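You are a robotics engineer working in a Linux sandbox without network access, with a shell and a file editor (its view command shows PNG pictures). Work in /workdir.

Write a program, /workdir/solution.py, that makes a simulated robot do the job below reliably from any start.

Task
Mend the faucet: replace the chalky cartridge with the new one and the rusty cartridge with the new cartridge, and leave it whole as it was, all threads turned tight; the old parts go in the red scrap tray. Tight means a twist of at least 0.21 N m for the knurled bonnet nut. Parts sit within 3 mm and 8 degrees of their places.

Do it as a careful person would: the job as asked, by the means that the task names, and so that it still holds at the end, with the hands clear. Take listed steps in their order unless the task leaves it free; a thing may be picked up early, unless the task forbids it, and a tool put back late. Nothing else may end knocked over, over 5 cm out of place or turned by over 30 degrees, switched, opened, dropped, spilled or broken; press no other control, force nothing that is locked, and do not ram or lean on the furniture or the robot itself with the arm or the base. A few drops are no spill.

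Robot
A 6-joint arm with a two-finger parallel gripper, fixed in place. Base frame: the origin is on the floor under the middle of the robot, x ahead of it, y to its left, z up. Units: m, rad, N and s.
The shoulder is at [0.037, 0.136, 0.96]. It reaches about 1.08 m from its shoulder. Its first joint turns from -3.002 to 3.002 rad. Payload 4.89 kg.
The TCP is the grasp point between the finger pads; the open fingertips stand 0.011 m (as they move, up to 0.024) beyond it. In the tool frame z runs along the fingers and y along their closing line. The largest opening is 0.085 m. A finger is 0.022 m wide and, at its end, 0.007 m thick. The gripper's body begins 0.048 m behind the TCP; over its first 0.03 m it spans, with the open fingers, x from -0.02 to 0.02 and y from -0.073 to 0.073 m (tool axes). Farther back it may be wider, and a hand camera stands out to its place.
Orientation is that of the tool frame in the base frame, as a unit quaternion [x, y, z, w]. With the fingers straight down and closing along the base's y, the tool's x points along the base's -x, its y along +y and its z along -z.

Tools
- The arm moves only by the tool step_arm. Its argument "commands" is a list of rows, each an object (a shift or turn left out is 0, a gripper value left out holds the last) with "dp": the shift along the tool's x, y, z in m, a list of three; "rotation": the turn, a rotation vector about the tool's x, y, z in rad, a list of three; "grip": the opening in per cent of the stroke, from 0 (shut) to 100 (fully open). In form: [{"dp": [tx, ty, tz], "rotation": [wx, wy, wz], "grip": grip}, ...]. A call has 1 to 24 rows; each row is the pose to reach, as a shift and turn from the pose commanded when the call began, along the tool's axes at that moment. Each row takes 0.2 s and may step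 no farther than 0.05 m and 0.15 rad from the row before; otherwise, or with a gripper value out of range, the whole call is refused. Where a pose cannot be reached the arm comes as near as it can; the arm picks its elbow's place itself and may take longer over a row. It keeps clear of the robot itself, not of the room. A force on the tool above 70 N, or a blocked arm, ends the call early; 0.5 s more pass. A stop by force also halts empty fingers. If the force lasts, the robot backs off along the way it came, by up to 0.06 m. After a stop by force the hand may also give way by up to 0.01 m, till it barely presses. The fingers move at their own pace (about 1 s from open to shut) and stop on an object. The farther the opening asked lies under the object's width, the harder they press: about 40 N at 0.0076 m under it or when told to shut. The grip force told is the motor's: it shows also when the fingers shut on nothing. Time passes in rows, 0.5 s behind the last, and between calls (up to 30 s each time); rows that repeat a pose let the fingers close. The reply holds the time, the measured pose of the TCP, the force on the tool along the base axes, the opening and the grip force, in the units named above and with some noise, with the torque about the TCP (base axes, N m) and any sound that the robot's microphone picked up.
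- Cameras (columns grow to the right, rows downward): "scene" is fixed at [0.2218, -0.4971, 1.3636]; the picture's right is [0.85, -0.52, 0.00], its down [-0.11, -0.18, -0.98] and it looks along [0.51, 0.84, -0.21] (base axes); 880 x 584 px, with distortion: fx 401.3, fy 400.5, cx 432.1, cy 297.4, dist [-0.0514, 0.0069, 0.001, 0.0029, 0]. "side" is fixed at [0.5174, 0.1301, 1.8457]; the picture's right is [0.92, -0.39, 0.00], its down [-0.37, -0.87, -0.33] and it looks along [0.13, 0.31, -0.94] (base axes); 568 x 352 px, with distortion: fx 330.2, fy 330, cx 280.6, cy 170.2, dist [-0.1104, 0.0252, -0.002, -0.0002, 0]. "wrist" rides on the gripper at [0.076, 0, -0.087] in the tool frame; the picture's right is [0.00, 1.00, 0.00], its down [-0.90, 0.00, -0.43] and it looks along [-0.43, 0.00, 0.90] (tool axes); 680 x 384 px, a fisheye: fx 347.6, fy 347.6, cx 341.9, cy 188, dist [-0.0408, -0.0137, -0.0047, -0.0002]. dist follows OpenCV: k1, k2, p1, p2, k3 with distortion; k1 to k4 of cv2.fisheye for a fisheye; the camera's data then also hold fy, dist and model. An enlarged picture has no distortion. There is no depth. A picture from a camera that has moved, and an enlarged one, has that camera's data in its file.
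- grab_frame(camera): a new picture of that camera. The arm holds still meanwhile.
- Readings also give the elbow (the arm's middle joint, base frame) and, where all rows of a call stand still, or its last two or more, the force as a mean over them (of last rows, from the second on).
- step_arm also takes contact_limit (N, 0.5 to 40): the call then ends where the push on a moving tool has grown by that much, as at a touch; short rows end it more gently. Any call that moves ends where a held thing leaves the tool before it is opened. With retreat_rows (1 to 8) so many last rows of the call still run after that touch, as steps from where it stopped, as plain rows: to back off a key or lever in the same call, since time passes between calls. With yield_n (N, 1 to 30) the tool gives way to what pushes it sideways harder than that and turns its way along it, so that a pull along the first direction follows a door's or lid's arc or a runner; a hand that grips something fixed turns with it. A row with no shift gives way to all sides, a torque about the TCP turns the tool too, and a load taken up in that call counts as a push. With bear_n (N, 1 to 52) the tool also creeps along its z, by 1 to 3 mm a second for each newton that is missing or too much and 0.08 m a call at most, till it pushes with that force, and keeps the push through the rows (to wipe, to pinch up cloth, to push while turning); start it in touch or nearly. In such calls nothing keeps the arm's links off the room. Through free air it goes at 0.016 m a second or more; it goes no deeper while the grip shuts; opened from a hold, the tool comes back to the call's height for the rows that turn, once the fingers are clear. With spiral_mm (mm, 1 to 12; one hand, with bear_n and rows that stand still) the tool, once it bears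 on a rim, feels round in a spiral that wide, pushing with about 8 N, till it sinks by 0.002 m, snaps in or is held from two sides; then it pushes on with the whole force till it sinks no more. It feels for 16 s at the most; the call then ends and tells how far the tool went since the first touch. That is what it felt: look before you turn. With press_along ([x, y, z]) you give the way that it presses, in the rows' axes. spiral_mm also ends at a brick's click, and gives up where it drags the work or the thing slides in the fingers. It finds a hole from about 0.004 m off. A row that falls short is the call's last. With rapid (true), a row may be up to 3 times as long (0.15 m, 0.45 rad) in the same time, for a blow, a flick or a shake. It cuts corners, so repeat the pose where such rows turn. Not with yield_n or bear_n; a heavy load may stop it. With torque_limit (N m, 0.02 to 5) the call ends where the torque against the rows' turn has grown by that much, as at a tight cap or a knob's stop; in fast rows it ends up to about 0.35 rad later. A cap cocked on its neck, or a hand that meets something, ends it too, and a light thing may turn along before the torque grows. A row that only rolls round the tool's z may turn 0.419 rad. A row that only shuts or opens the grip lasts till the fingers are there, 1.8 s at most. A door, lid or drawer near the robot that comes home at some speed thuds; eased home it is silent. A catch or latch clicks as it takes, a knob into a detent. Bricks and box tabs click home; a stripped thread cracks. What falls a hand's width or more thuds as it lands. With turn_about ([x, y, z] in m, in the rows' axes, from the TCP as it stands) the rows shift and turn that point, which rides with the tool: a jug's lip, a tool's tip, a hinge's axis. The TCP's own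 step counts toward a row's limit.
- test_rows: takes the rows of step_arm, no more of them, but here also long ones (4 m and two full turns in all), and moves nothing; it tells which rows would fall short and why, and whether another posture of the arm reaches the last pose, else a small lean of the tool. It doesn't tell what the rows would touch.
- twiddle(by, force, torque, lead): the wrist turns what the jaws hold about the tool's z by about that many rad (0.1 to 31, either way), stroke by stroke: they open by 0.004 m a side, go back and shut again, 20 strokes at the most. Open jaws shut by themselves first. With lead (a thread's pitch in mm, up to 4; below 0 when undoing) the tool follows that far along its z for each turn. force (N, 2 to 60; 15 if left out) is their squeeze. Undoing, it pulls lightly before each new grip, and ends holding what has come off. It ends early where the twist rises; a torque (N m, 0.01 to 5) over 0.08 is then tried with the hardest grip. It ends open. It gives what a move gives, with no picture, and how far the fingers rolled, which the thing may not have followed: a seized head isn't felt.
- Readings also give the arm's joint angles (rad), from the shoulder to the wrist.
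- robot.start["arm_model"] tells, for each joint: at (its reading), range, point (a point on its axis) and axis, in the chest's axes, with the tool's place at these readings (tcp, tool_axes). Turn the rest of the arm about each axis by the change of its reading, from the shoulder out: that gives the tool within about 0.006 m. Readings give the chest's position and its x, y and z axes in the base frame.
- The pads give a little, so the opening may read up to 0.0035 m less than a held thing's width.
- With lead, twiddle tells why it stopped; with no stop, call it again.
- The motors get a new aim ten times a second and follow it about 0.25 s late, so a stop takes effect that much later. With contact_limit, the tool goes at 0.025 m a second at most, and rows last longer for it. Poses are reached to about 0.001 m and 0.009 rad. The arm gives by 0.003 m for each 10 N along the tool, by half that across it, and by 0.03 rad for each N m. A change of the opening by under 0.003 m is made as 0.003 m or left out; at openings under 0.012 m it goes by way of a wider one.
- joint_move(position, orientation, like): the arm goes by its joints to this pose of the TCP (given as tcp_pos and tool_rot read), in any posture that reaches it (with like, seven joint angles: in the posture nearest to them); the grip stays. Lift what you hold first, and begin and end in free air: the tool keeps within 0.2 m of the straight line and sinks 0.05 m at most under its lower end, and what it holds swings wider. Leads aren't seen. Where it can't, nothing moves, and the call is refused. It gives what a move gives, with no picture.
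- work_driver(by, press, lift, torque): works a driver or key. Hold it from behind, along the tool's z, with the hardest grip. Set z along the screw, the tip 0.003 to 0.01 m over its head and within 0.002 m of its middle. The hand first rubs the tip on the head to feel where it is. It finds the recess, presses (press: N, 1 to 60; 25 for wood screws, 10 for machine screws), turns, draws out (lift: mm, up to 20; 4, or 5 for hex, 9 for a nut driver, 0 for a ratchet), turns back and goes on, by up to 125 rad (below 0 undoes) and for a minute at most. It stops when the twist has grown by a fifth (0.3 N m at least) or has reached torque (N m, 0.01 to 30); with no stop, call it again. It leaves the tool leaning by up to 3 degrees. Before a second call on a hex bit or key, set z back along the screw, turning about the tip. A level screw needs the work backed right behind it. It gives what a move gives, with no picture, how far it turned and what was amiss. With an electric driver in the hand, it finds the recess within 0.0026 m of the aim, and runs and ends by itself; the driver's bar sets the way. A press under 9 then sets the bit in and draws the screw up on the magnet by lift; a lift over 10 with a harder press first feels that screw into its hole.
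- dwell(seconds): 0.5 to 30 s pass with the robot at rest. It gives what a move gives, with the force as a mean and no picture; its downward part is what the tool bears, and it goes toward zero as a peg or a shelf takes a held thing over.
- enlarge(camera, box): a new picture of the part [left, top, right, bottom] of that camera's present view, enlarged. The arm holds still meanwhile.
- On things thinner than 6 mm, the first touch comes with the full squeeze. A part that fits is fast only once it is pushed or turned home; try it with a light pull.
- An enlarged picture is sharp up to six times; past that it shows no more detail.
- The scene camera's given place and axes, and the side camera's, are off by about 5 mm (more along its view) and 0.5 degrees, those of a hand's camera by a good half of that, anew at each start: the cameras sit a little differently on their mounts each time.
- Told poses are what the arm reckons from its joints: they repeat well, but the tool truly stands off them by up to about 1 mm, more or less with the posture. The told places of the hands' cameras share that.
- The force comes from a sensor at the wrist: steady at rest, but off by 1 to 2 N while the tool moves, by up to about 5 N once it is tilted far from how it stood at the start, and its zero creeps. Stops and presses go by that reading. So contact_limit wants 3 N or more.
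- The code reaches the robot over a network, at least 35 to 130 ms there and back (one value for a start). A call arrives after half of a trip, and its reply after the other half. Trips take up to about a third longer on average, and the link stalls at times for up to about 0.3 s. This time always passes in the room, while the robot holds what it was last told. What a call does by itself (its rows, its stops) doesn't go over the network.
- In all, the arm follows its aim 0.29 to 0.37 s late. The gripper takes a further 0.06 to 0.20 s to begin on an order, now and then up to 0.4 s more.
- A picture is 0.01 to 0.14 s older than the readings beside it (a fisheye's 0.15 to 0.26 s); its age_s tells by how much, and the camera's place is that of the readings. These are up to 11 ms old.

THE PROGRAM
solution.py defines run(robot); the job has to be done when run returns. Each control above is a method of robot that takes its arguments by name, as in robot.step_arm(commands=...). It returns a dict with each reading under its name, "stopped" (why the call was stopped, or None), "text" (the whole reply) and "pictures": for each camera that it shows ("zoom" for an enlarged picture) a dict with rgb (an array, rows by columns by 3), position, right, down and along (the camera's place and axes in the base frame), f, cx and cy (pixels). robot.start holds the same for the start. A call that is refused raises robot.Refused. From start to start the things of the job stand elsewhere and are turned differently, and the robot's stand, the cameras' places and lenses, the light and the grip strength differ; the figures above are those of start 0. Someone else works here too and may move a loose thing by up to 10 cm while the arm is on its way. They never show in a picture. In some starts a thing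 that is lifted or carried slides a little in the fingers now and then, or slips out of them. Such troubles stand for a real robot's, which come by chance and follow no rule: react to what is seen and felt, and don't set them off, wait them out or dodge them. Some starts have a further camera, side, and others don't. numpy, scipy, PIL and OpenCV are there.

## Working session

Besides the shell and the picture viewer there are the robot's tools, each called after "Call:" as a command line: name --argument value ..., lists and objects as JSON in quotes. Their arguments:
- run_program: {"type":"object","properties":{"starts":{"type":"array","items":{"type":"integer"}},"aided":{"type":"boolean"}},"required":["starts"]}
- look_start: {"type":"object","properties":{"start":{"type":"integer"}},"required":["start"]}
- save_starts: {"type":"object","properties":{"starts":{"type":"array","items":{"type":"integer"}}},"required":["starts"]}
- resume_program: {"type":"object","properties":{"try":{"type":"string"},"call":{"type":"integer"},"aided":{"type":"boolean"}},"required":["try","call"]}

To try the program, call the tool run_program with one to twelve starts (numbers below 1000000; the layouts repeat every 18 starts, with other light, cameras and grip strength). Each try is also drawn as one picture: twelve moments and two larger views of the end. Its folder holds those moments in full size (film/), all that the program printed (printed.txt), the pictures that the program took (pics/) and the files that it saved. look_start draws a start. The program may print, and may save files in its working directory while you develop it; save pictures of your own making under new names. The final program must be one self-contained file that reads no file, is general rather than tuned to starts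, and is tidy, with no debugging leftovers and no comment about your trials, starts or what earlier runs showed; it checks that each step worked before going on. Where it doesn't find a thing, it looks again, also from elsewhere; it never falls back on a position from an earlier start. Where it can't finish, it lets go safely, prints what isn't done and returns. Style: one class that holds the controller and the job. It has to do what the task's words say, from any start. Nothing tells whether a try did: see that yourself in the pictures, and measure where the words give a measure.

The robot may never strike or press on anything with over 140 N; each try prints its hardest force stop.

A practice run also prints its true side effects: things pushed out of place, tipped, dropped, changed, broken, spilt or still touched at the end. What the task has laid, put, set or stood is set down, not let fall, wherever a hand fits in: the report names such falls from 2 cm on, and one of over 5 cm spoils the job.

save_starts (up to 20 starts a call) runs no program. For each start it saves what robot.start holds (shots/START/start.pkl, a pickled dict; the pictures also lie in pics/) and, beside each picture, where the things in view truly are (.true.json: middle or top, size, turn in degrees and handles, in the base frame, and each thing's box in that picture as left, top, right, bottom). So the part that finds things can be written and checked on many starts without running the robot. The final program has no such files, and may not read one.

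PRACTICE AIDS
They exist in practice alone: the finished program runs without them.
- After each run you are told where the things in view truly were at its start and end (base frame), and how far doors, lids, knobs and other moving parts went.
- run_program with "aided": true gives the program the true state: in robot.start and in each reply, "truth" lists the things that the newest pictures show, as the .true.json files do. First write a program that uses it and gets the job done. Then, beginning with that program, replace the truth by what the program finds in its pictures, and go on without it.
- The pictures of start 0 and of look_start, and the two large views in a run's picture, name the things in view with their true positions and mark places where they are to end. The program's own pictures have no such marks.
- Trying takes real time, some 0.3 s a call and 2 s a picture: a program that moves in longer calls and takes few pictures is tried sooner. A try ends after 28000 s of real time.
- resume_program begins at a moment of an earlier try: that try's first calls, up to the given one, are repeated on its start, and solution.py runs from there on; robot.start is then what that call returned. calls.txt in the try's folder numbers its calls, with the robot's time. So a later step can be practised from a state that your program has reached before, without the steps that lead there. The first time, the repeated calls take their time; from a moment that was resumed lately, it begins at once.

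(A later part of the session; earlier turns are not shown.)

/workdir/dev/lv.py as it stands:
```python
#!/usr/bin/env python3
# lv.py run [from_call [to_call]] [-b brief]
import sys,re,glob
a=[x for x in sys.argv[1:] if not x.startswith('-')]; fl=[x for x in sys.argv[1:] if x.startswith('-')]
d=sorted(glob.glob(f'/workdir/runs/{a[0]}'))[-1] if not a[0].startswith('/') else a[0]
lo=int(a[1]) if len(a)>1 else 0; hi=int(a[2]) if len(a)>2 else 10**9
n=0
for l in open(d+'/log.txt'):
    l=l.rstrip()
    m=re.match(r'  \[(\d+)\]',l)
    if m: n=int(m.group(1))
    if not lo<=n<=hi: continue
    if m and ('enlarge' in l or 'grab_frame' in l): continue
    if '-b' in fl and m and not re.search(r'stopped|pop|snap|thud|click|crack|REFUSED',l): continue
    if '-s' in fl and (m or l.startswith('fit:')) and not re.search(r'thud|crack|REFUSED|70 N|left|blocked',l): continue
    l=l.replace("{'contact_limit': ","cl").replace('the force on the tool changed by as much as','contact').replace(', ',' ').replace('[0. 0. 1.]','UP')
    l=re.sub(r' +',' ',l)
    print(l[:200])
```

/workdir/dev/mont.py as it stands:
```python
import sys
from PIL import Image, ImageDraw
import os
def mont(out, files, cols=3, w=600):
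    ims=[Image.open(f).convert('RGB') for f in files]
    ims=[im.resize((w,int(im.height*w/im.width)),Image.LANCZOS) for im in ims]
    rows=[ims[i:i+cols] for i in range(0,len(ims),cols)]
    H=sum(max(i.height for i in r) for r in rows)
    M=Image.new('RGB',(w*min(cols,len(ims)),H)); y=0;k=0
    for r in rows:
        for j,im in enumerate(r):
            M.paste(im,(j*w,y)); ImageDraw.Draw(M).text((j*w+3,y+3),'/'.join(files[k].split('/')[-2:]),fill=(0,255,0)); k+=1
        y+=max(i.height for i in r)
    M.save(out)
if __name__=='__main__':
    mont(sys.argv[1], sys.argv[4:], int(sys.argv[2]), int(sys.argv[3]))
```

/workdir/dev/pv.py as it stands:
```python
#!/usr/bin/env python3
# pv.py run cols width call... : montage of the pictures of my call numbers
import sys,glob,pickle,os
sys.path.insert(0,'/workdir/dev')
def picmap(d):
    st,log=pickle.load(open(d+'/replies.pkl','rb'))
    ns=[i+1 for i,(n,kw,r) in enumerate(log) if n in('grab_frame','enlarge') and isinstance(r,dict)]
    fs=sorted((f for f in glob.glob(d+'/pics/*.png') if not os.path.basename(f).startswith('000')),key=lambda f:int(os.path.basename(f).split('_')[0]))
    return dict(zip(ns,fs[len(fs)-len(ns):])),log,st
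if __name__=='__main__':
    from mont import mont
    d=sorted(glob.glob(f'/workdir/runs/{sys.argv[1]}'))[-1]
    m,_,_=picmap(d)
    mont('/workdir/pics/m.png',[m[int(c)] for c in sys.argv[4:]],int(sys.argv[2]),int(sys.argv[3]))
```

Call:
run_program --starts '[0,1,2,4,7,9,10,11]' --aided true

```text
start 0: the program ran to its end; ended at 1543 s after 786 calls; force stops 0; side effects: none; picture: runs/022_start0/film.png
truly, at the start (base frame, m): demonstration faucet middle [0.655, 0.356, 0.849], turned -64.0 degrees; new cartridge middle [0.394, 0.588, 0.804], turned 143.0 degrees; new cartridge middle [0.437, 0.688, 0.772], turned 40.0 degrees; hot handle middle [0.611, 0.448, 0.86], turned -64.0 degrees; cold handle middle [0.7, 0.264, 0.86], turned -64.0 degrees; scrap top [0.902, 0.146, 0.764], turned -73.0 degrees
truly, at the end (base frame, m): demonstration faucet middle [0.655, 0.356, 0.849], turned -64.0 degrees; new cartridge middle [0.611, 0.447, 0.856], turned -146.0 degrees; new cartridge middle [0.7, 0.264, 0.856], turned 56.0 degrees; hot handle middle [0.61, 0.447, 0.86], turned -65.0 degrees; cold handle middle [0.7, 0.264, 0.86], turned -65.0 degrees; chalky cartridge middle [0.892, 0.152, 0.796], turned -94.0 degrees; rusty cartridge middle [0.9, 0.096, 0.796], turned -88.0 degrees; scrap top [0.902, 0.146, 0.764], turned -73.0 degrees
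truly, parts that move: desk sign back leaf turns from -20 (shut) to 0 (open) degrees: 0 at the start, 0 to 0 on the way, 0 at the end; kit box left lid wing turns from 90 (shut) to 0 (open) degrees: 0 at the start, 0 to 0 on the way, 0 at the end; kit box lid turns from 90 (shut) to 0 (open) degrees: -0 at the start, -0 to -0 on the way, -0 at the end; kit box lid flap turns from 90 (shut) to 0 (open) degrees: -0 at the start, -0 to -0 on the way, -0 at the end
[142] INJECTED drop hot nut [0.551 0.452 0.92 ]
[203] INJECTED drop new cartridge [0.497 0.536 0.891]
[298] put on and tighten the hot nut: the hot nut slipped out
[543] INJECTED drop rusty cartridge [0.717 0.254 0.927]
[716] INJECTED drop cold handle [0.816 0.396 0.867]
[786] The faucet is mended.

start 1: the program ran to its end; ended at 608 s after 307 calls; force stops 0; side effects: none; picture: runs/022_start1/film.png
truly, at the start (base frame, m): demonstration faucet middle [0.645, 0.348, 0.849], turned -47.0 degrees; new cartridge middle [0.394, 0.665, 0.772], turned 48.0 degrees; new cartridge middle [0.449, 0.571, 0.804], turned -147.0 degrees; hot handle middle [0.575, 0.422, 0.86], turned -47.0 degrees; cold handle middle [0.715, 0.274, 0.86], turned -47.0 degrees; scrap top [0.865, 0.172, 0.764], turned -52.0 degrees; plywood cartridge holder middle [0.492, 0.585, 0.772], turned -41.0 degrees
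truly, at the end (base frame, m): demonstration faucet middle [0.645, 0.348, 0.849], turned -47.0 degrees; new cartridge middle [0.394, 0.665, 0.772], turned 48.0 degrees; new cartridge middle [0.417, 0.585, 0.772], turned 37.0 degrees; knurled bonnet nut middle [0.526, 0.396, 0.828], turned -114.0 degrees; hot handle middle [0.686, 0.516, 0.795], turned -47.0 degrees; cold handle middle [0.715, 0.274, 0.86], turned -47.0 degrees; chalky cartridge middle [0.841, 0.185, 0.796], turned -77.0 degrees; scrap top [0.865, 0.172, 0.764], turned -52.0 degrees; plywood cartridge holder middle [0.501, 0.589, 0.772], turned -44.0 degrees; inlet union nut middle [0.702, 0.71, 0.791], turned -159.0 degrees; inlet tailpiece middle [0.695, 0.727, 0.791], turned 21.0 degrees; clear check valve middle [0.724, 0.653, 0.791], turned 21.0 degrees; outlet union nut middle [0.746, 0.596, 0.791], turned 21.0 degrees; outlet tailpiece middle [0.752, 0.579, 0.791], turned -159.0 degrees
truly, parts that move: desk sign back leaf turns from -20 (shut) to 0 (open) degrees: 0 at the start, 0 to 0 on the way, 0 at the end; kit box left lid wing turns from 90 (shut) to 0 (open) degrees: 0 at the start, 0 to 0 on the way, 0 at the end
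[179] fit the new hot cartridge: the new cartridge slipped out
[210] fit the new hot cartridge: the fingers met something
[222] fit the new hot cartridge: the new cartridge slipped out
[247] fit the new hot cartridge: the fingers met something
[307] Not done: fit the new hot cartridge; put on and tighten the hot nut; put on the hot handle; take off the cold handle; take off the cold nut; put the rusty cartridge in the scrap tray; fit the new cold cartridge; put on and tighten the cold nut; put on the cold handle; make sure that the chalky cartridge is in the tray; make sure that the rusty cartridge is in the tray

start 2: the program ran to its end; ended at 756 s after 467 calls; force stops 0; side effects: none; picture: runs/022_start2/film.png
truly, at the start (base frame, m): demonstration faucet middle [0.334, 0.672, 0.849], turned -42.0 degrees; new cartridge middle [0.055, 0.888, 0.772], turned -21.0 degrees; new cartridge middle [0.153, 0.913, 0.804], turned 80.0 degrees; hot handle middle [0.258, 0.741, 0.86], turned -42.0 degrees; cold handle middle [0.409, 0.604, 0.86], turned -42.0 degrees; scrap top [0.529, 0.464, 0.764], turned -48.0 degrees
truly, at the end (base frame, m): demonstration faucet middle [0.334, 0.672, 0.849], turned -42.0 degrees; new cartridge middle [0.055, 0.888, 0.772], turned -21.0 degrees; new cartridge middle [0.153, 0.913, 0.804], turned 80.0 degrees; knurled bonnet nut middle [0.225, 0.702, 0.828], turned -100.0 degrees; hot handle middle [0.445, 0.793, 0.795], turned -57.0 degrees; cold handle middle [0.409, 0.604, 0.86], turned -42.0 degrees; chalky cartridge middle [0.461, 0.671, 0.772], turned -115.0 degrees; scrap top [0.529, 0.464, 0.764], turned -48.0 degrees; blue parts tray middle [0.629, 0.665, 0.77], turned -43.0 degrees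; red scrap tray middle [0.529, 0.464, 0.772], turned -48.0 degrees; outlet tailpiece middle [0.434, 0.897, 0.791], turned -159.0 degrees; outlet union nut middle [0.428, 0.914, 0.791], turned 21.0 degrees; red desk sign middle [0.654, 0.895, 0.807], turned -61.0 degrees
truly, parts that move: desk sign back leaf turns from -20 (shut) to 0 (open) degrees: 0 at the start, 0 to 0 on the way, 0 at the end; kit box left lid wing turns from 90 (shut) to 0 (open) degrees: 0 at the start, 0 to 0 on the way, 0 at the end; kit box left back ear turns from 90 (shut) to 0 (open) degrees: -0 at the start, -0 to -0 on the way, -0 at the end; kit box left side turns from 90 (shut) to 0 (open) degrees: -0 at the start, -0 to -0 on the way, -0 at the end; kit box left front ear turns from 90 (shut) to 0 (open) degrees: -0 at the start, -0 to -0 on the way, -0 at the end
[139] take off the hot nut: the hot nut slipped out
[175] INJECTED drop chalky cartridge [0.44  0.721 0.891]
[198] put the chalky cartridge in the scrap tray: no way to grasp the chalky cartridge
[277] put the chalky cartridge in the scrap tray: missed the chalky cartridge
[440] put the chalky cartridge in the scrap tray: no way to grasp the chalky cartridge
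[467] Not done: put the chalky cartridge in the scrap tray; fit the new hot cartridge; put on and tighten the hot nut; put on the hot handle; take off the cold handle; take off the cold nut; put the rusty cartridge in the scrap tray; fit the new cold cartridge; put on and tighten the cold nut; put on the cold handle; make sure that the chalky cartridge is in the tray; make sure that the rusty cartridge is in the tray

start 4: the program ran to its end; ended at 1400 s after 744 calls; force stops 0; side effects: none; picture: runs/022_start4/film.png
truly, at the start (base frame, m): demonstration faucet middle [0.293, 0.613, 0.849], turned -46.0 degrees; new cartridge middle [0.039, 0.841, 0.804], turned -18.0 degrees; new cartridge middle [0.03, 0.764, 0.772], turned -55.0 degrees; hot handle middle [0.222, 0.687, 0.86], turned -46.0 degrees; cold handle middle [0.363, 0.54, 0.86], turned -46.0 degrees; scrap top [0.456, 0.385, 0.764], turned -25.0 degrees; red scrap tray middle [0.456, 0.385, 0.772], turned -25.0 degrees; blue parts tray middle [0.559, 0.594, 0.77], turned -43.0 degrees
truly, at the end (base frame, m): demonstration faucet middle [0.293, 0.613, 0.849], turned -46.0 degrees; new cartridge middle [0.223, 0.687, 0.856], turned -3.0 degrees; new cartridge middle [0.363, 0.54, 0.856], turned -101.0 degrees; hot handle middle [0.223, 0.687, 0.86], turned -46.0 degrees; cold handle middle [0.363, 0.539, 0.86], turned -46.0 degrees; chalky cartridge middle [0.426, 0.382, 0.796], turned -76.0 degrees; rusty cartridge middle [0.482, 0.353, 0.796], turned -62.0 degrees; scrap top [0.456, 0.385, 0.764], turned -25.0 degrees; red scrap tray middle [0.456, 0.385, 0.772], turned -25.0 degrees; grey tailpiece middle [0.742, 0.403, 0.82], turned 135.0 degrees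; grey union nut middle [0.742, 0.403, 0.801], turned -45.0 degrees; grey pipe union middle [0.742, 0.403, 0.782], turned -45.0 degrees; blue parts tray middle [0.559, 0.594, 0.77], turned -43.0 degrees; spare tailpiece o-ring middle [0.803, 0.329, 0.791], turned -45.0 degrees; spare tailpiece middle [0.803, 0.329, 0.776], turned -45.0 degrees
truly, parts that move: desk sign back leaf turns from -20 (shut) to 0 (open) degrees: 0 at the start, 0 to 0 on the way, 0 at the end
[186] INJECTED drop new cartridge [0.164 0.748 0.893]
[399] INJECTED drop cold handle [0.371 0.558 0.959]
[577] INJECTED drop cold nut [0.414 0.565 0.905]
[744] The faucet is mended.

start 7: the program ran to its end; ended at 1453 s after 751 calls; force stops 0; side effects: none; picture: runs/022_start7/film.png
truly, at the start (base frame, m): demonstration faucet middle [0.335, 0.614, 0.849], turned -46.0 degrees; new cartridge middle [0.106, 0.93, 0.772], turned 13.0 degrees; new cartridge middle [0.101, 0.756, 0.772], turned 134.0 degrees; hot handle middle [0.265, 0.688, 0.86], turned -46.0 degrees; cold handle middle [0.405, 0.54, 0.86], turned -46.0 degrees; scrap top [0.538, 0.377, 0.764], turned -29.0 degrees; plywood cartridge holder middle [0.173, 0.82, 0.772], turned -52.0 degrees
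truly, at the end (base frame, m): demonstration faucet middle [0.334, 0.614, 0.849], turned -46.0 degrees; new cartridge middle [0.264, 0.687, 0.856], turned 50.0 degrees; new cartridge middle [0.405, 0.54, 0.856], turned 101.0 degrees; hot handle middle [0.264, 0.688, 0.86], turned -46.0 degrees; cold handle middle [0.405, 0.54, 0.86], turned -45.0 degrees; chalky cartridge middle [0.512, 0.378, 0.796], turned -77.0 degrees; rusty cartridge middle [0.567, 0.339, 0.796], turned -77.0 degrees; scrap top [0.538, 0.377, 0.764], turned -29.0 degrees; red scrap tray middle [0.538, 0.377, 0.772], turned -29.0 degrees; grey tailpiece middle [0.813, 0.403, 0.82], turned 135.0 degrees; grey union nut middle [0.813, 0.403, 0.801], turned -45.0 degrees; grey pipe union middle [0.813, 0.403, 0.782], turned -45.0 degrees; blue parts tray middle [0.629, 0.594, 0.77], turned -43.0 degrees; spare tailpiece o-ring middle [0.873, 0.329, 0.791], turned -45.0 degrees; spare tailpiece middle [0.873, 0.329, 0.776], turned -45.0 degrees
truly, parts that move: desk sign back leaf turns from -20 (shut) to 0 (open) degrees: 0 at the start, 0 to 0 on the way, 0 at the end; kit box left side turns from 90 (shut) to 0 (open) degrees: -0 at the start, -0 to -0 on the way, -0 at the end; kit box lid flap turns from 90 (shut) to 0 (open) degrees: -0 at the start, -0 to -0 on the way, -0 at the end; kit box left front ear turns from 90 (shut) to 0 (open) degrees: -0 at the start, -0 to -0 on the way, -0 at the end
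[204] INJECTED drop new cartridge [0.487 0.585 0.868]
[435] INJECTED drop cold handle [0.415 0.558 0.961]
[751] The faucet is mended.

start 9: the program ran to its end; ended at 1537 s after 762 calls; force stops 0; side effects: none; picture: runs/022_start9/film.png
truly, at the start (base frame, m): demonstration faucet middle [0.339, 0.659, 0.849], turned -54.0 degrees; new cartridge middle [0.2, 0.877, 0.804], turned -27.0 degrees; new cartridge middle [0.065, 0.939, 0.772], turned -109.0 degrees; hot handle middle [0.278, 0.741, 0.86], turned -54.0 degrees; cold handle middle [0.4, 0.577, 0.86], turned -54.0 degrees; scrap top [0.541, 0.464, 0.764], turned -70.0 degrees; red scrap tray middle [0.541, 0.464, 0.772], turned -70.0 degrees; grey tailpiece middle [0.813, 0.474, 0.82], turned 135.0 degrees; grey union nut middle [0.813, 0.474, 0.801], turned -45.0 degrees
truly, at the end (base frame, m): demonstration faucet middle [0.339, 0.658, 0.849], turned -54.0 degrees; new cartridge middle [0.279, 0.74, 0.856], turned -12.0 degrees; new cartridge middle [0.399, 0.576, 0.856], turned -45.0 degrees; hot handle middle [0.278, 0.74, 0.86], turned -54.0 degrees; cold handle middle [0.399, 0.576, 0.86], turned -53.0 degrees; chalky cartridge middle [0.543, 0.431, 0.776], turned -122.0 degrees; rusty cartridge middle [0.511, 0.491, 0.796], turned -69.0 degrees; scrap top [0.541, 0.464, 0.764], turned -70.0 degrees
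truly, parts that move: kit box lid flap turns from 90 (shut) to 0 (open) degrees: -0 at the start, -0 to -0 on the way, -0 at the end; desk sign back leaf turns from -20 (shut) to 0 (open) degrees: 0 at the start, 0 to 0 on the way, 0 at the end; white ball valve handle turns from 90 (shut) to 0 (open) degrees: 0 at the start, 0 to 0 on the way, 0 at the end
[143] INJECTED drop hot nut [0.331 0.771 0.923]
[177] INJECTED drop chalky cartridge [0.48  0.652 0.892]
[206] put the chalky cartridge in the scrap tray: the fingers met something
[762] The faucet is mended.

start 10: the program ran to its end; ended at 592 s after 351 calls; force stops 0; side effects: none; picture: runs/022_start10/film.png
truly, at the start (base frame, m): demonstration faucet middle [0.423, 0.596, 0.849], turned -41.0 degrees; new cartridge middle [0.187, 0.919, 0.772], turned 42.0 degrees; new cartridge middle [0.205, 0.777, 0.792], turned -35.0 degrees; hot handle middle [0.347, 0.663, 0.86], turned -41.0 degrees; cold handle middle [0.5, 0.529, 0.86], turned -41.0 degrees; scrap top [0.663, 0.396, 0.764], turned -17.0 degrees
truly, at the end (base frame, m): demonstration faucet middle [0.423, 0.596, 0.849], turned -41.0 degrees; new cartridge middle [0.187, 0.919, 0.772], turned 42.0 degrees; new cartridge middle [0.205, 0.777, 0.792], turned -35.0 degrees; knurled bonnet nut middle [0.313, 0.65, 0.831], turned -21.0 degrees; hot handle middle [0.382, 0.828, 0.795], turned -41.0 degrees; cold handle middle [0.5, 0.529, 0.86], turned -41.0 degrees; chalky cartridge middle [0.569, 0.503, 0.772], turned 97.0 degrees; scrap top [0.663, 0.395, 0.764], turned -17.0 degrees; red scrap tray middle [0.663, 0.395, 0.772], turned -17.0 degrees; blue parts tray middle [0.703, 0.597, 0.77], turned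 -43.0 degrees; grey tailpiece middle [0.884, 0.403, 0.82], turned 135.0 degrees; wooden dowel middle [0.813, 0.636, 0.764], turned -39.0 degrees; grey union nut middle [0.884, 0.403, 0.801], turned -45.0 degrees; grey pipe union middle [0.884, 0.403, 0.782], turned -45.0 degrees; outlet tailpiece middle [0.505, 0.826, 0.791], turned -159.0 degrees; red desk sign middle [0.725, 0.825, 0.807], turned -61.0 degrees
truly, parts that move: desk sign back leaf turns from -20 (shut) to 0 (open) degrees: 0 at the start, 0 to 0 on the way, 0 at the end; kit box lid flap turns from 90 (shut) to 0 (open) degrees: -0 at the start, -0 to -0 on the way, -0 at the end
[141] INJECTED drop hot nut [0.32  0.65  0.929]
[174] INJECTED drop chalky cartridge [0.615 0.469 0.892]
[203] put the chalky cartridge in the scrap tray: no way to grasp the chalky cartridge
[351] Not done: put the chalky cartridge in the scrap tray; fit the new hot cartridge; put on and tighten the hot nut; put on the hot handle; take off the cold handle; take off the cold nut; put the rusty cartridge in the scrap tray; fit the new cold cartridge; put on and tighten the cold nut; put on the cold handle; make sure that the chalky cartridge is in the tray; make sure that the rusty cartridge is in the tray

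start 11: the program ran to its end; ended at 950 s after 540 calls; force stops 0; side effects: fc old hot was dropped, not set down; picture: runs/022_start11/film.png
truly, at the start (base frame, m): demonstration faucet middle [0.332, 0.592, 0.849], turned -37.0 degrees; new cartridge middle [0.119, 0.856, 0.804], turned 75.0 degrees; new cartridge middle [0.221, 0.8, 0.804], turned -10.0 degrees; hot handle middle [0.25, 0.652, 0.86], turned -37.0 degrees; cold handle middle [0.414, 0.531, 0.86], turned -37.0 degrees; scrap top [0.556, 0.393, 0.764], turned -23.0 degrees
truly, at the end (base frame, m): demonstration faucet middle [0.332, 0.592, 0.849], turned -37.0 degrees; new cartridge middle [0.119, 0.856, 0.804], turned 75.0 degrees; new cartridge middle [0.221, 0.8, 0.804], turned -10.0 degrees; knurled bonnet nut middle [0.196, 0.64, 0.828], turned -119.0 degrees; hot handle middle [0.657, 0.769, 0.782], turned -161.0 degrees; cold handle middle [0.414, 0.531, 0.86], turned -37.0 degrees; chalky cartridge middle [0.357, 0.689, 0.772], turned -104.0 degrees; scrap top [0.556, 0.393, 0.764], turned -23.0 degrees; outlet tailpiece middle [0.434, 0.826, 0.791], turned -159.0 degrees; outlet union nut middle [0.428, 0.843, 0.791], turned 21.0 degrees; clear check valve middle [0.406, 0.9, 0.791], turned 21.0 degrees
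truly, parts that move: desk sign back leaf turns from -20 (shut) to 0 (open) degrees: 0 at the start, -4.6 to 0 on the way, -4.6 at the end
[80] INJECTED drop hot handle [0.34  0.76  0.874]
[183] INJECTED drop chalky cartridge [0.432 0.648 0.89 ]
[355] put the chalky cartridge in the scrap tray: no way to grasp the chalky cartridge
[540] Not done: put the chalky cartridge in the scrap tray; fit the new hot cartridge; put on and tighten the hot nut; put on the hot handle; take off the cold handle; take off the cold nut; put the rusty cartridge in the scrap tray; fit the new cold cartridge; put on and tighten the cold nut; put on the cold handle; make sure that the chalky cartridge is in the tray; make sure that the rusty cartridge is in the tray
```

```bash
cd /workdir/dev; python3 lv.py 022_start1 168 250 -b | grep -v "q0.[0-5]\|^fit_cart\|^locate" | cut -c1-165 | uniq | grep -v "^fit" | head -40; python3 lv.py 022_start1 250 308 -s | cut -c1-150 | uniq | head -8
```

```text
centre hot valve moves [0.169 0.1493]
plan_grasp: new cartridge [0.4491 0.5699 0.8307] z[-0.0001 -0.0001 -1. ] y[-0.6869 0.7267 0. ] w0.0137 useful True cost 0.30
plan_grasp: new cartridge [0.4488 0.5699 0.8307] z[-0.0001 -0.0001 -1. ] y[-0.6869 0.7267 0. ] w0.0137 useful True cost 0.30
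fetch new cartridge [0.4488 0.5699 0.7722] UP
pick new cartridge [0.4488 0.5699 0.7722] UP
plan_placing: [0.5752 0.4219 0.8238] UP z[-0.0007 0. -1. ] x[-0.9996 0.0282 0.0007]
 [179] t367 17r p[0.4754 0.5459 0.8892] q6 0.106 F[0.0 0.8 0.0] Tz-0.01 w0.0 stopped in row 5: the held thing left the tool; the commanded pose is now the measured o
PRINT Trouble while trying to fit the new hot cartridge: the new cartridge slipped out
centre hot valve moves [ 0.0632 -0.0061]
search new cartridge [0.4754 0.5459 0.7592] UP
plan_grasp: new cartridge [0.4233 0.6047 0.7958] z[ 0.4288 -0.5751 -0.6967] y[-0.8017 -0.5978 -0. ] w0.0186 useful True cost 0.55
plan_grasp: new cartridge [0.4239 0.6044 0.7958] z[ 0.4283 -0.5755 -0.6967] y[-0.8022 -0.5971 0. ] w0.0186 useful True cost 0.55
fetch new cartridge [0.4408 0.5817 0.7815] [-0.5952 0.7997 0.0795]
pick new cartridge [0.4408 0.5817 0.7815] [-0.5952 0.7997 0.0795]
 [210] t420 7r cl6} p[0.422 0.6061 0.7982] q6 -0.997 F[-2.8 1.8 0.0] Tz0.01 w0.0348 stopped in row 7: contact was asked; the commanded pose now lies on the ro
PRINT Trouble while trying to fit the new hot cartridge: the fingers met something
TRUTH plywood cartridge holder [0.497 0.587 0.772] yaw -43.0 tilt 0
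plan_grasp: new cartridge [0.4269 0.6003 0.8002] z[ 0.227 -0.305 -0.9249] y[ 0.8022 0.5971 -0. ] w0.0186 useful True cost 0.79
plan_grasp: new cartridge [0.4293 0.6009 0.8002] z[ 0.2341 -0.2996 -0.9249] y[0.788 0.6157 0. ] w0.0186 useful True cost 0.79
fetch new cartridge [0.4435 0.5826 0.7815] [-0.6138 0.7855 0.0795]
pick new cartridge [0.4435 0.5826 0.7815] [-0.6138 0.7855 0.0795]
plan_grasp: new cartridge [0.5892 0.484 0.8776] z[-0.0001 -0. -1. ] y[-0.4752 0.8799 0. ] w0.0137 useful True cost 0.00
plan_placing: [0.5892 0.484 0.8192] UP z[ 0.1243 -0.884 -0.4508] x[ 0.0628 -0.4464 0.8926]
 [222] t447 24r p[0.4427 0.5942 0.8625] q6 1.688 F[-0.9 1.7 -0.6] Tz-0.02 w0.0 stopped in row 5: the held thing left the tool; the commanded pose is now the measured
PRINT Trouble while trying to fit the new hot cartridge: the new cartridge slipped out
search new cartridge [0.4592 0.5766 0.7682] [-0.7393 0.6687 0.0797]
plan_grasp: new cartridge [0.4328 0.5928 0.7961] z[ 0.4303 -0.5739 -0.6967] y[-0.8001 -0.5999 0. ] w0.0186 useful True cost 0.56
plan_grasp: new cartridge [0.4334 0.593 0.7961] z[ 0.43 -0.5742 -0.6967] y[-0.8005 -0.5994 0. ] w0.0186 useful True cost 0.56
fetch new cartridge [0.4504 0.5701 0.7824] [-0.5989 0.7998 0.0407]
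pick new cartridge [0.4504 0.5701 0.7824] [-0.5989 0.7998 0.0407]
 [247] t492 7r cl6} p[0.4309 0.5962 0.8005] q6 -1.018 F[-1.2 1.2 0.5] Tz-0.03 w0.0344 stopped in row 7: contact was asked; the commanded pose now lies on the ro
PRINT Trouble while trying to fit the new hot cartridge: the fingers met something
TRUTH plywood cartridge holder [0.5 0.59 0.772] yaw -44.0 tilt 0
plan_grasp: new cartridge [0.4111 0.6158 0.7944] z[ 0.6615 -0.5201 -0.5403] y[-0.7451 -0.5378 -0.3945] w0.0137 useful True cost 0.64
search new cartridge [0.4504 0.5701 0.7824] [-0.5989 0.7998 0.0407]
plan_grasp: new cartridge [0.4039 0.6034 0.7895] z[ 0.2785 -0.3902 -0.8776] y[-0.8139 -0.581 0. ] w0.0137 useful True cost 0.76
plan_grasp: new cartridge [0.404 0.6034 0.7895] z[ 0.2778 -0.3907 -0.8776] y[-0.815 -0.5795 0. ] w0.0137 useful True cost 0.76
fetch new cartridge [0.4361 0.5583 0.7692] [-0.5777 0.8124 0.0798]
pick new cartridge [0.4361 0.5583 0.7692] [-0.5777 0.8124 0.0798]
PRINT Trouble while trying to fit the new hot cartridge: the fingers met something
fit_cartridge == hot valve call 278
locate new cartridge [0.4361 0.5583 0.7692] [-0.5777 0.8124 0.0798]
```

```bash
cd /workdir/dev; python3 lv.py 022_start1 270 308 -b | grep "stopped\|^pick" | cut -c1-120; f(){ python3 lv.py $1 $2 $3 -b | grep "^fit" | sort -t m -k3 | awk '{print}' | grep "q0.[6-9]" | tail -1; }; f 022_start2 176 198; f 022_start10 176 203; f 022_start11 330 355; python3 - <<'E'
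import sys; sys.path.insert(0,'/workdir/dev')
from pv import picmap
from mont import mont
fs=[]
for run,n in (('022_start1',207),('022_start1',274),('022_start2',197),('022_start10',202),('022_start11',354),('022_start11',205)):
    m,_,_=picmap('/workdir/runs/'+run); k=max(x for x in m if x<=n); fs.append(m[k])
mont('/workdir/pics/m.png',fs,3,330)
E
```

```text
pick new cartridge [0.4361 0.5583 0.7692] [-0.5777 0.8124 0.0798]
 [276] t540 7r cl6} p[0.4017 0.6068 0.796] q6 -1.124 F[-1.6 2.0 0.4] Tz0.0 w0.0296 stopped in row 7: contact was asked; 
pick new cartridge [0.4356 0.5585 0.7692] [-0.5808 0.8101 0.0798]
 [285] t560 6r cl6} p[0.4201 0.5801 0.7972] q6 1.923 F[-0.7 1.6 -0.4] Tz-0.03 w0.0344 stopped in row 6: contact was aske
pick new cartridge [0.4361 0.5579 0.7692] [-0.5765 0.8132 0.0798]
 [294] t581 7r cl6} p[0.4002 0.6092 0.7955] q6 -1.033 F[-1.5 2.2 -0.6] Tz-0.02 w0.0293 stopped in row 7: contact was ask
pick new cartridge [0.4359 0.5582 0.7692] [-0.5804 0.8104 0.0798]
 [303] t600 6r cl6} p[0.4199 0.5804 0.7974] q6 1.916 F[-1.6 1.5 0.8] Tz-0.02 w0.0344 stopped in row 6: contact was asked
fit: [198] chalky cartridge q0.77 m50 [0.448 0.6998 0.7735] [ 0.4225 -0.9037 0.0691] err[ 0.5 -0.1 3.7]
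fit: [203] chalky cartridge q0.76 m46 [0.5986 0.5125 0.7722] [-0.9523 -0.2856 0.1079] err[-0.9 0.3 3.7]
fit: [355] chalky cartridge q0.72 m80 [0.3856 0.6766 0.7715] [-0.9209 0.3823 0.0755] err[-0.9 -0.1 1.9]
```

View /workdir/pics/m.png

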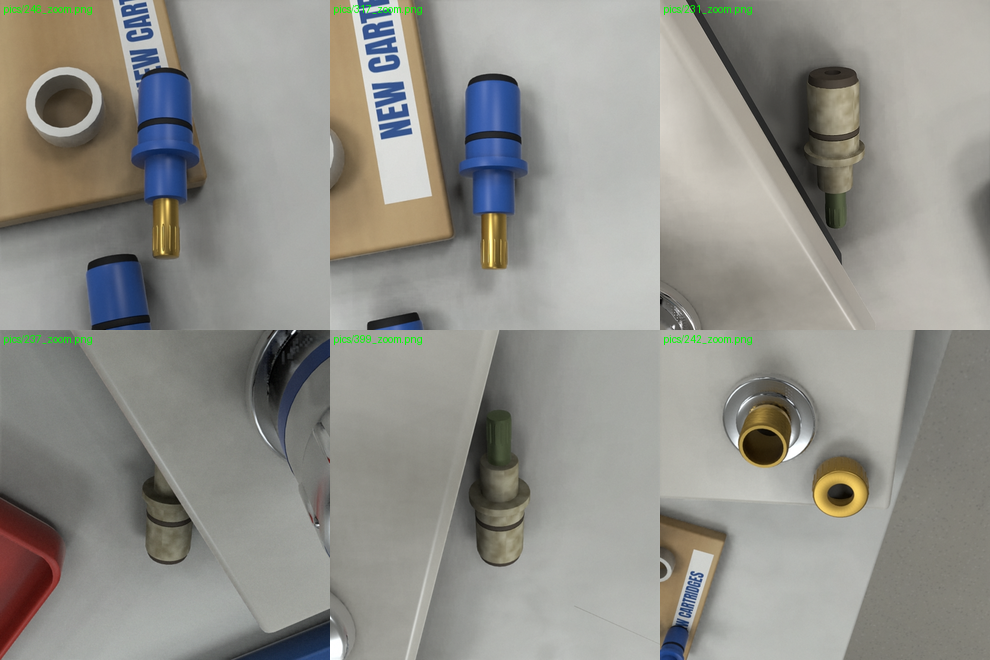

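```bash
cd /workdir/dev
grep -n "grab_frame" -B2 ../runs/022_start11/log.txt | awk -F'[][]' '/ t[0-9]/{p=$4} /grab_frame/{if($2>183&&$2<356)print $2,p}'; python3 lv.py 022_start11 183 356 -b | grep "^fit" | awk -F'err' '{split($2,a,/[][ ]+/); d=0; for(i in a) d+=a[i]^2; if(d<400) print}' | cut -c1-130 | awk 'NR%3==1' | head -20; python3 - <<'E'
import sys; sys.path.insert(0,'/workdir/dev')
from pv import picmap
from mont import mont
m,log,_=picmap('/workdir/runs/022_start11')
ns=[n for n in m if 183<n<356 and log[n-1][0]=='grab_frame']; print(ns)
mont('/workdir/pics/m.png',[m[n] for n in ns[1:5]],2,560)
E
```

```text
188 0.4731, 0.448, 1.0744
191 0.4114, 0.5923, 1.0743
214 0.2079, 0.5747, 1.0742
243 0.084, 0.6774, 1.0733
281 0.3245, 0.4971, 1.0741
304 0.5656, 0.3179, 1.0735
334 0.1921, 0.7695, 1.0741
fit: [192] chalky cartridge q0.55 m42 [0.3877 0.6762 0.7717] [-0.8921 0.2561 0.3723] err[ 2.2 -4.6 11.6]
fit: [192] chalky cartridge q0.21 m-17 [0.3424 0.6956 0.7631] [ 0.9393 -0.3057 0.1555] err[15.5 -3.1 -4. ]
fit: [337] chalky cartridge q0.67 m64 [0.3844 0.6764 0.7755] [-0.9237 0.368 0.1069] err[-2.1 -0.8 7. ]
fit: [337] chalky cartridge q0.16 m-30 [0.3486 0.6978 0.7621] [ 0.6821 -0.5604 0.4697] err[13.4 -9.2 5.2]
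fit: [355] chalky cartridge q0.13 m-96 [0.3427 0.6912 0.7733] [ 0.9633 -0.2651 -0.0413] err[16.5 -6.3 -0. ]
fit: [355] chalky cartridge q0.72 m80 [0.3856 0.6766 0.7715] [-0.9209 0.3823 0.0755] err[-0.9 -0.1 1.9]
fit: [355] chalky cartridge q0.72 m80 [0.3856 0.6766 0.7715] [-0.9209 0.3823 0.0755] err[-0.9 -0.1 1.9]
fit: [355] chalky cartridge q0.14 m-31 [0.3424 0.6914 0.7739] [ 0.9633 -0.2651 -0.0413] err[16.2 -6.1 0.6]
fit: [355] chalky cartridge q0.34 m8 [0.3792 0.6793 0.7927] [-0.6414 0.2656 -0.7198] err[ 1.7 -1.2 -2.3]
fit: [355] chalky cartridge q0.11 m-42 [0.3489 0.6944 0.7593] [ 0.5959 -0.3568 0.7194] err[11. -6. 10.3]
[188, 191, 214, 243, 281, 304, 334]
```

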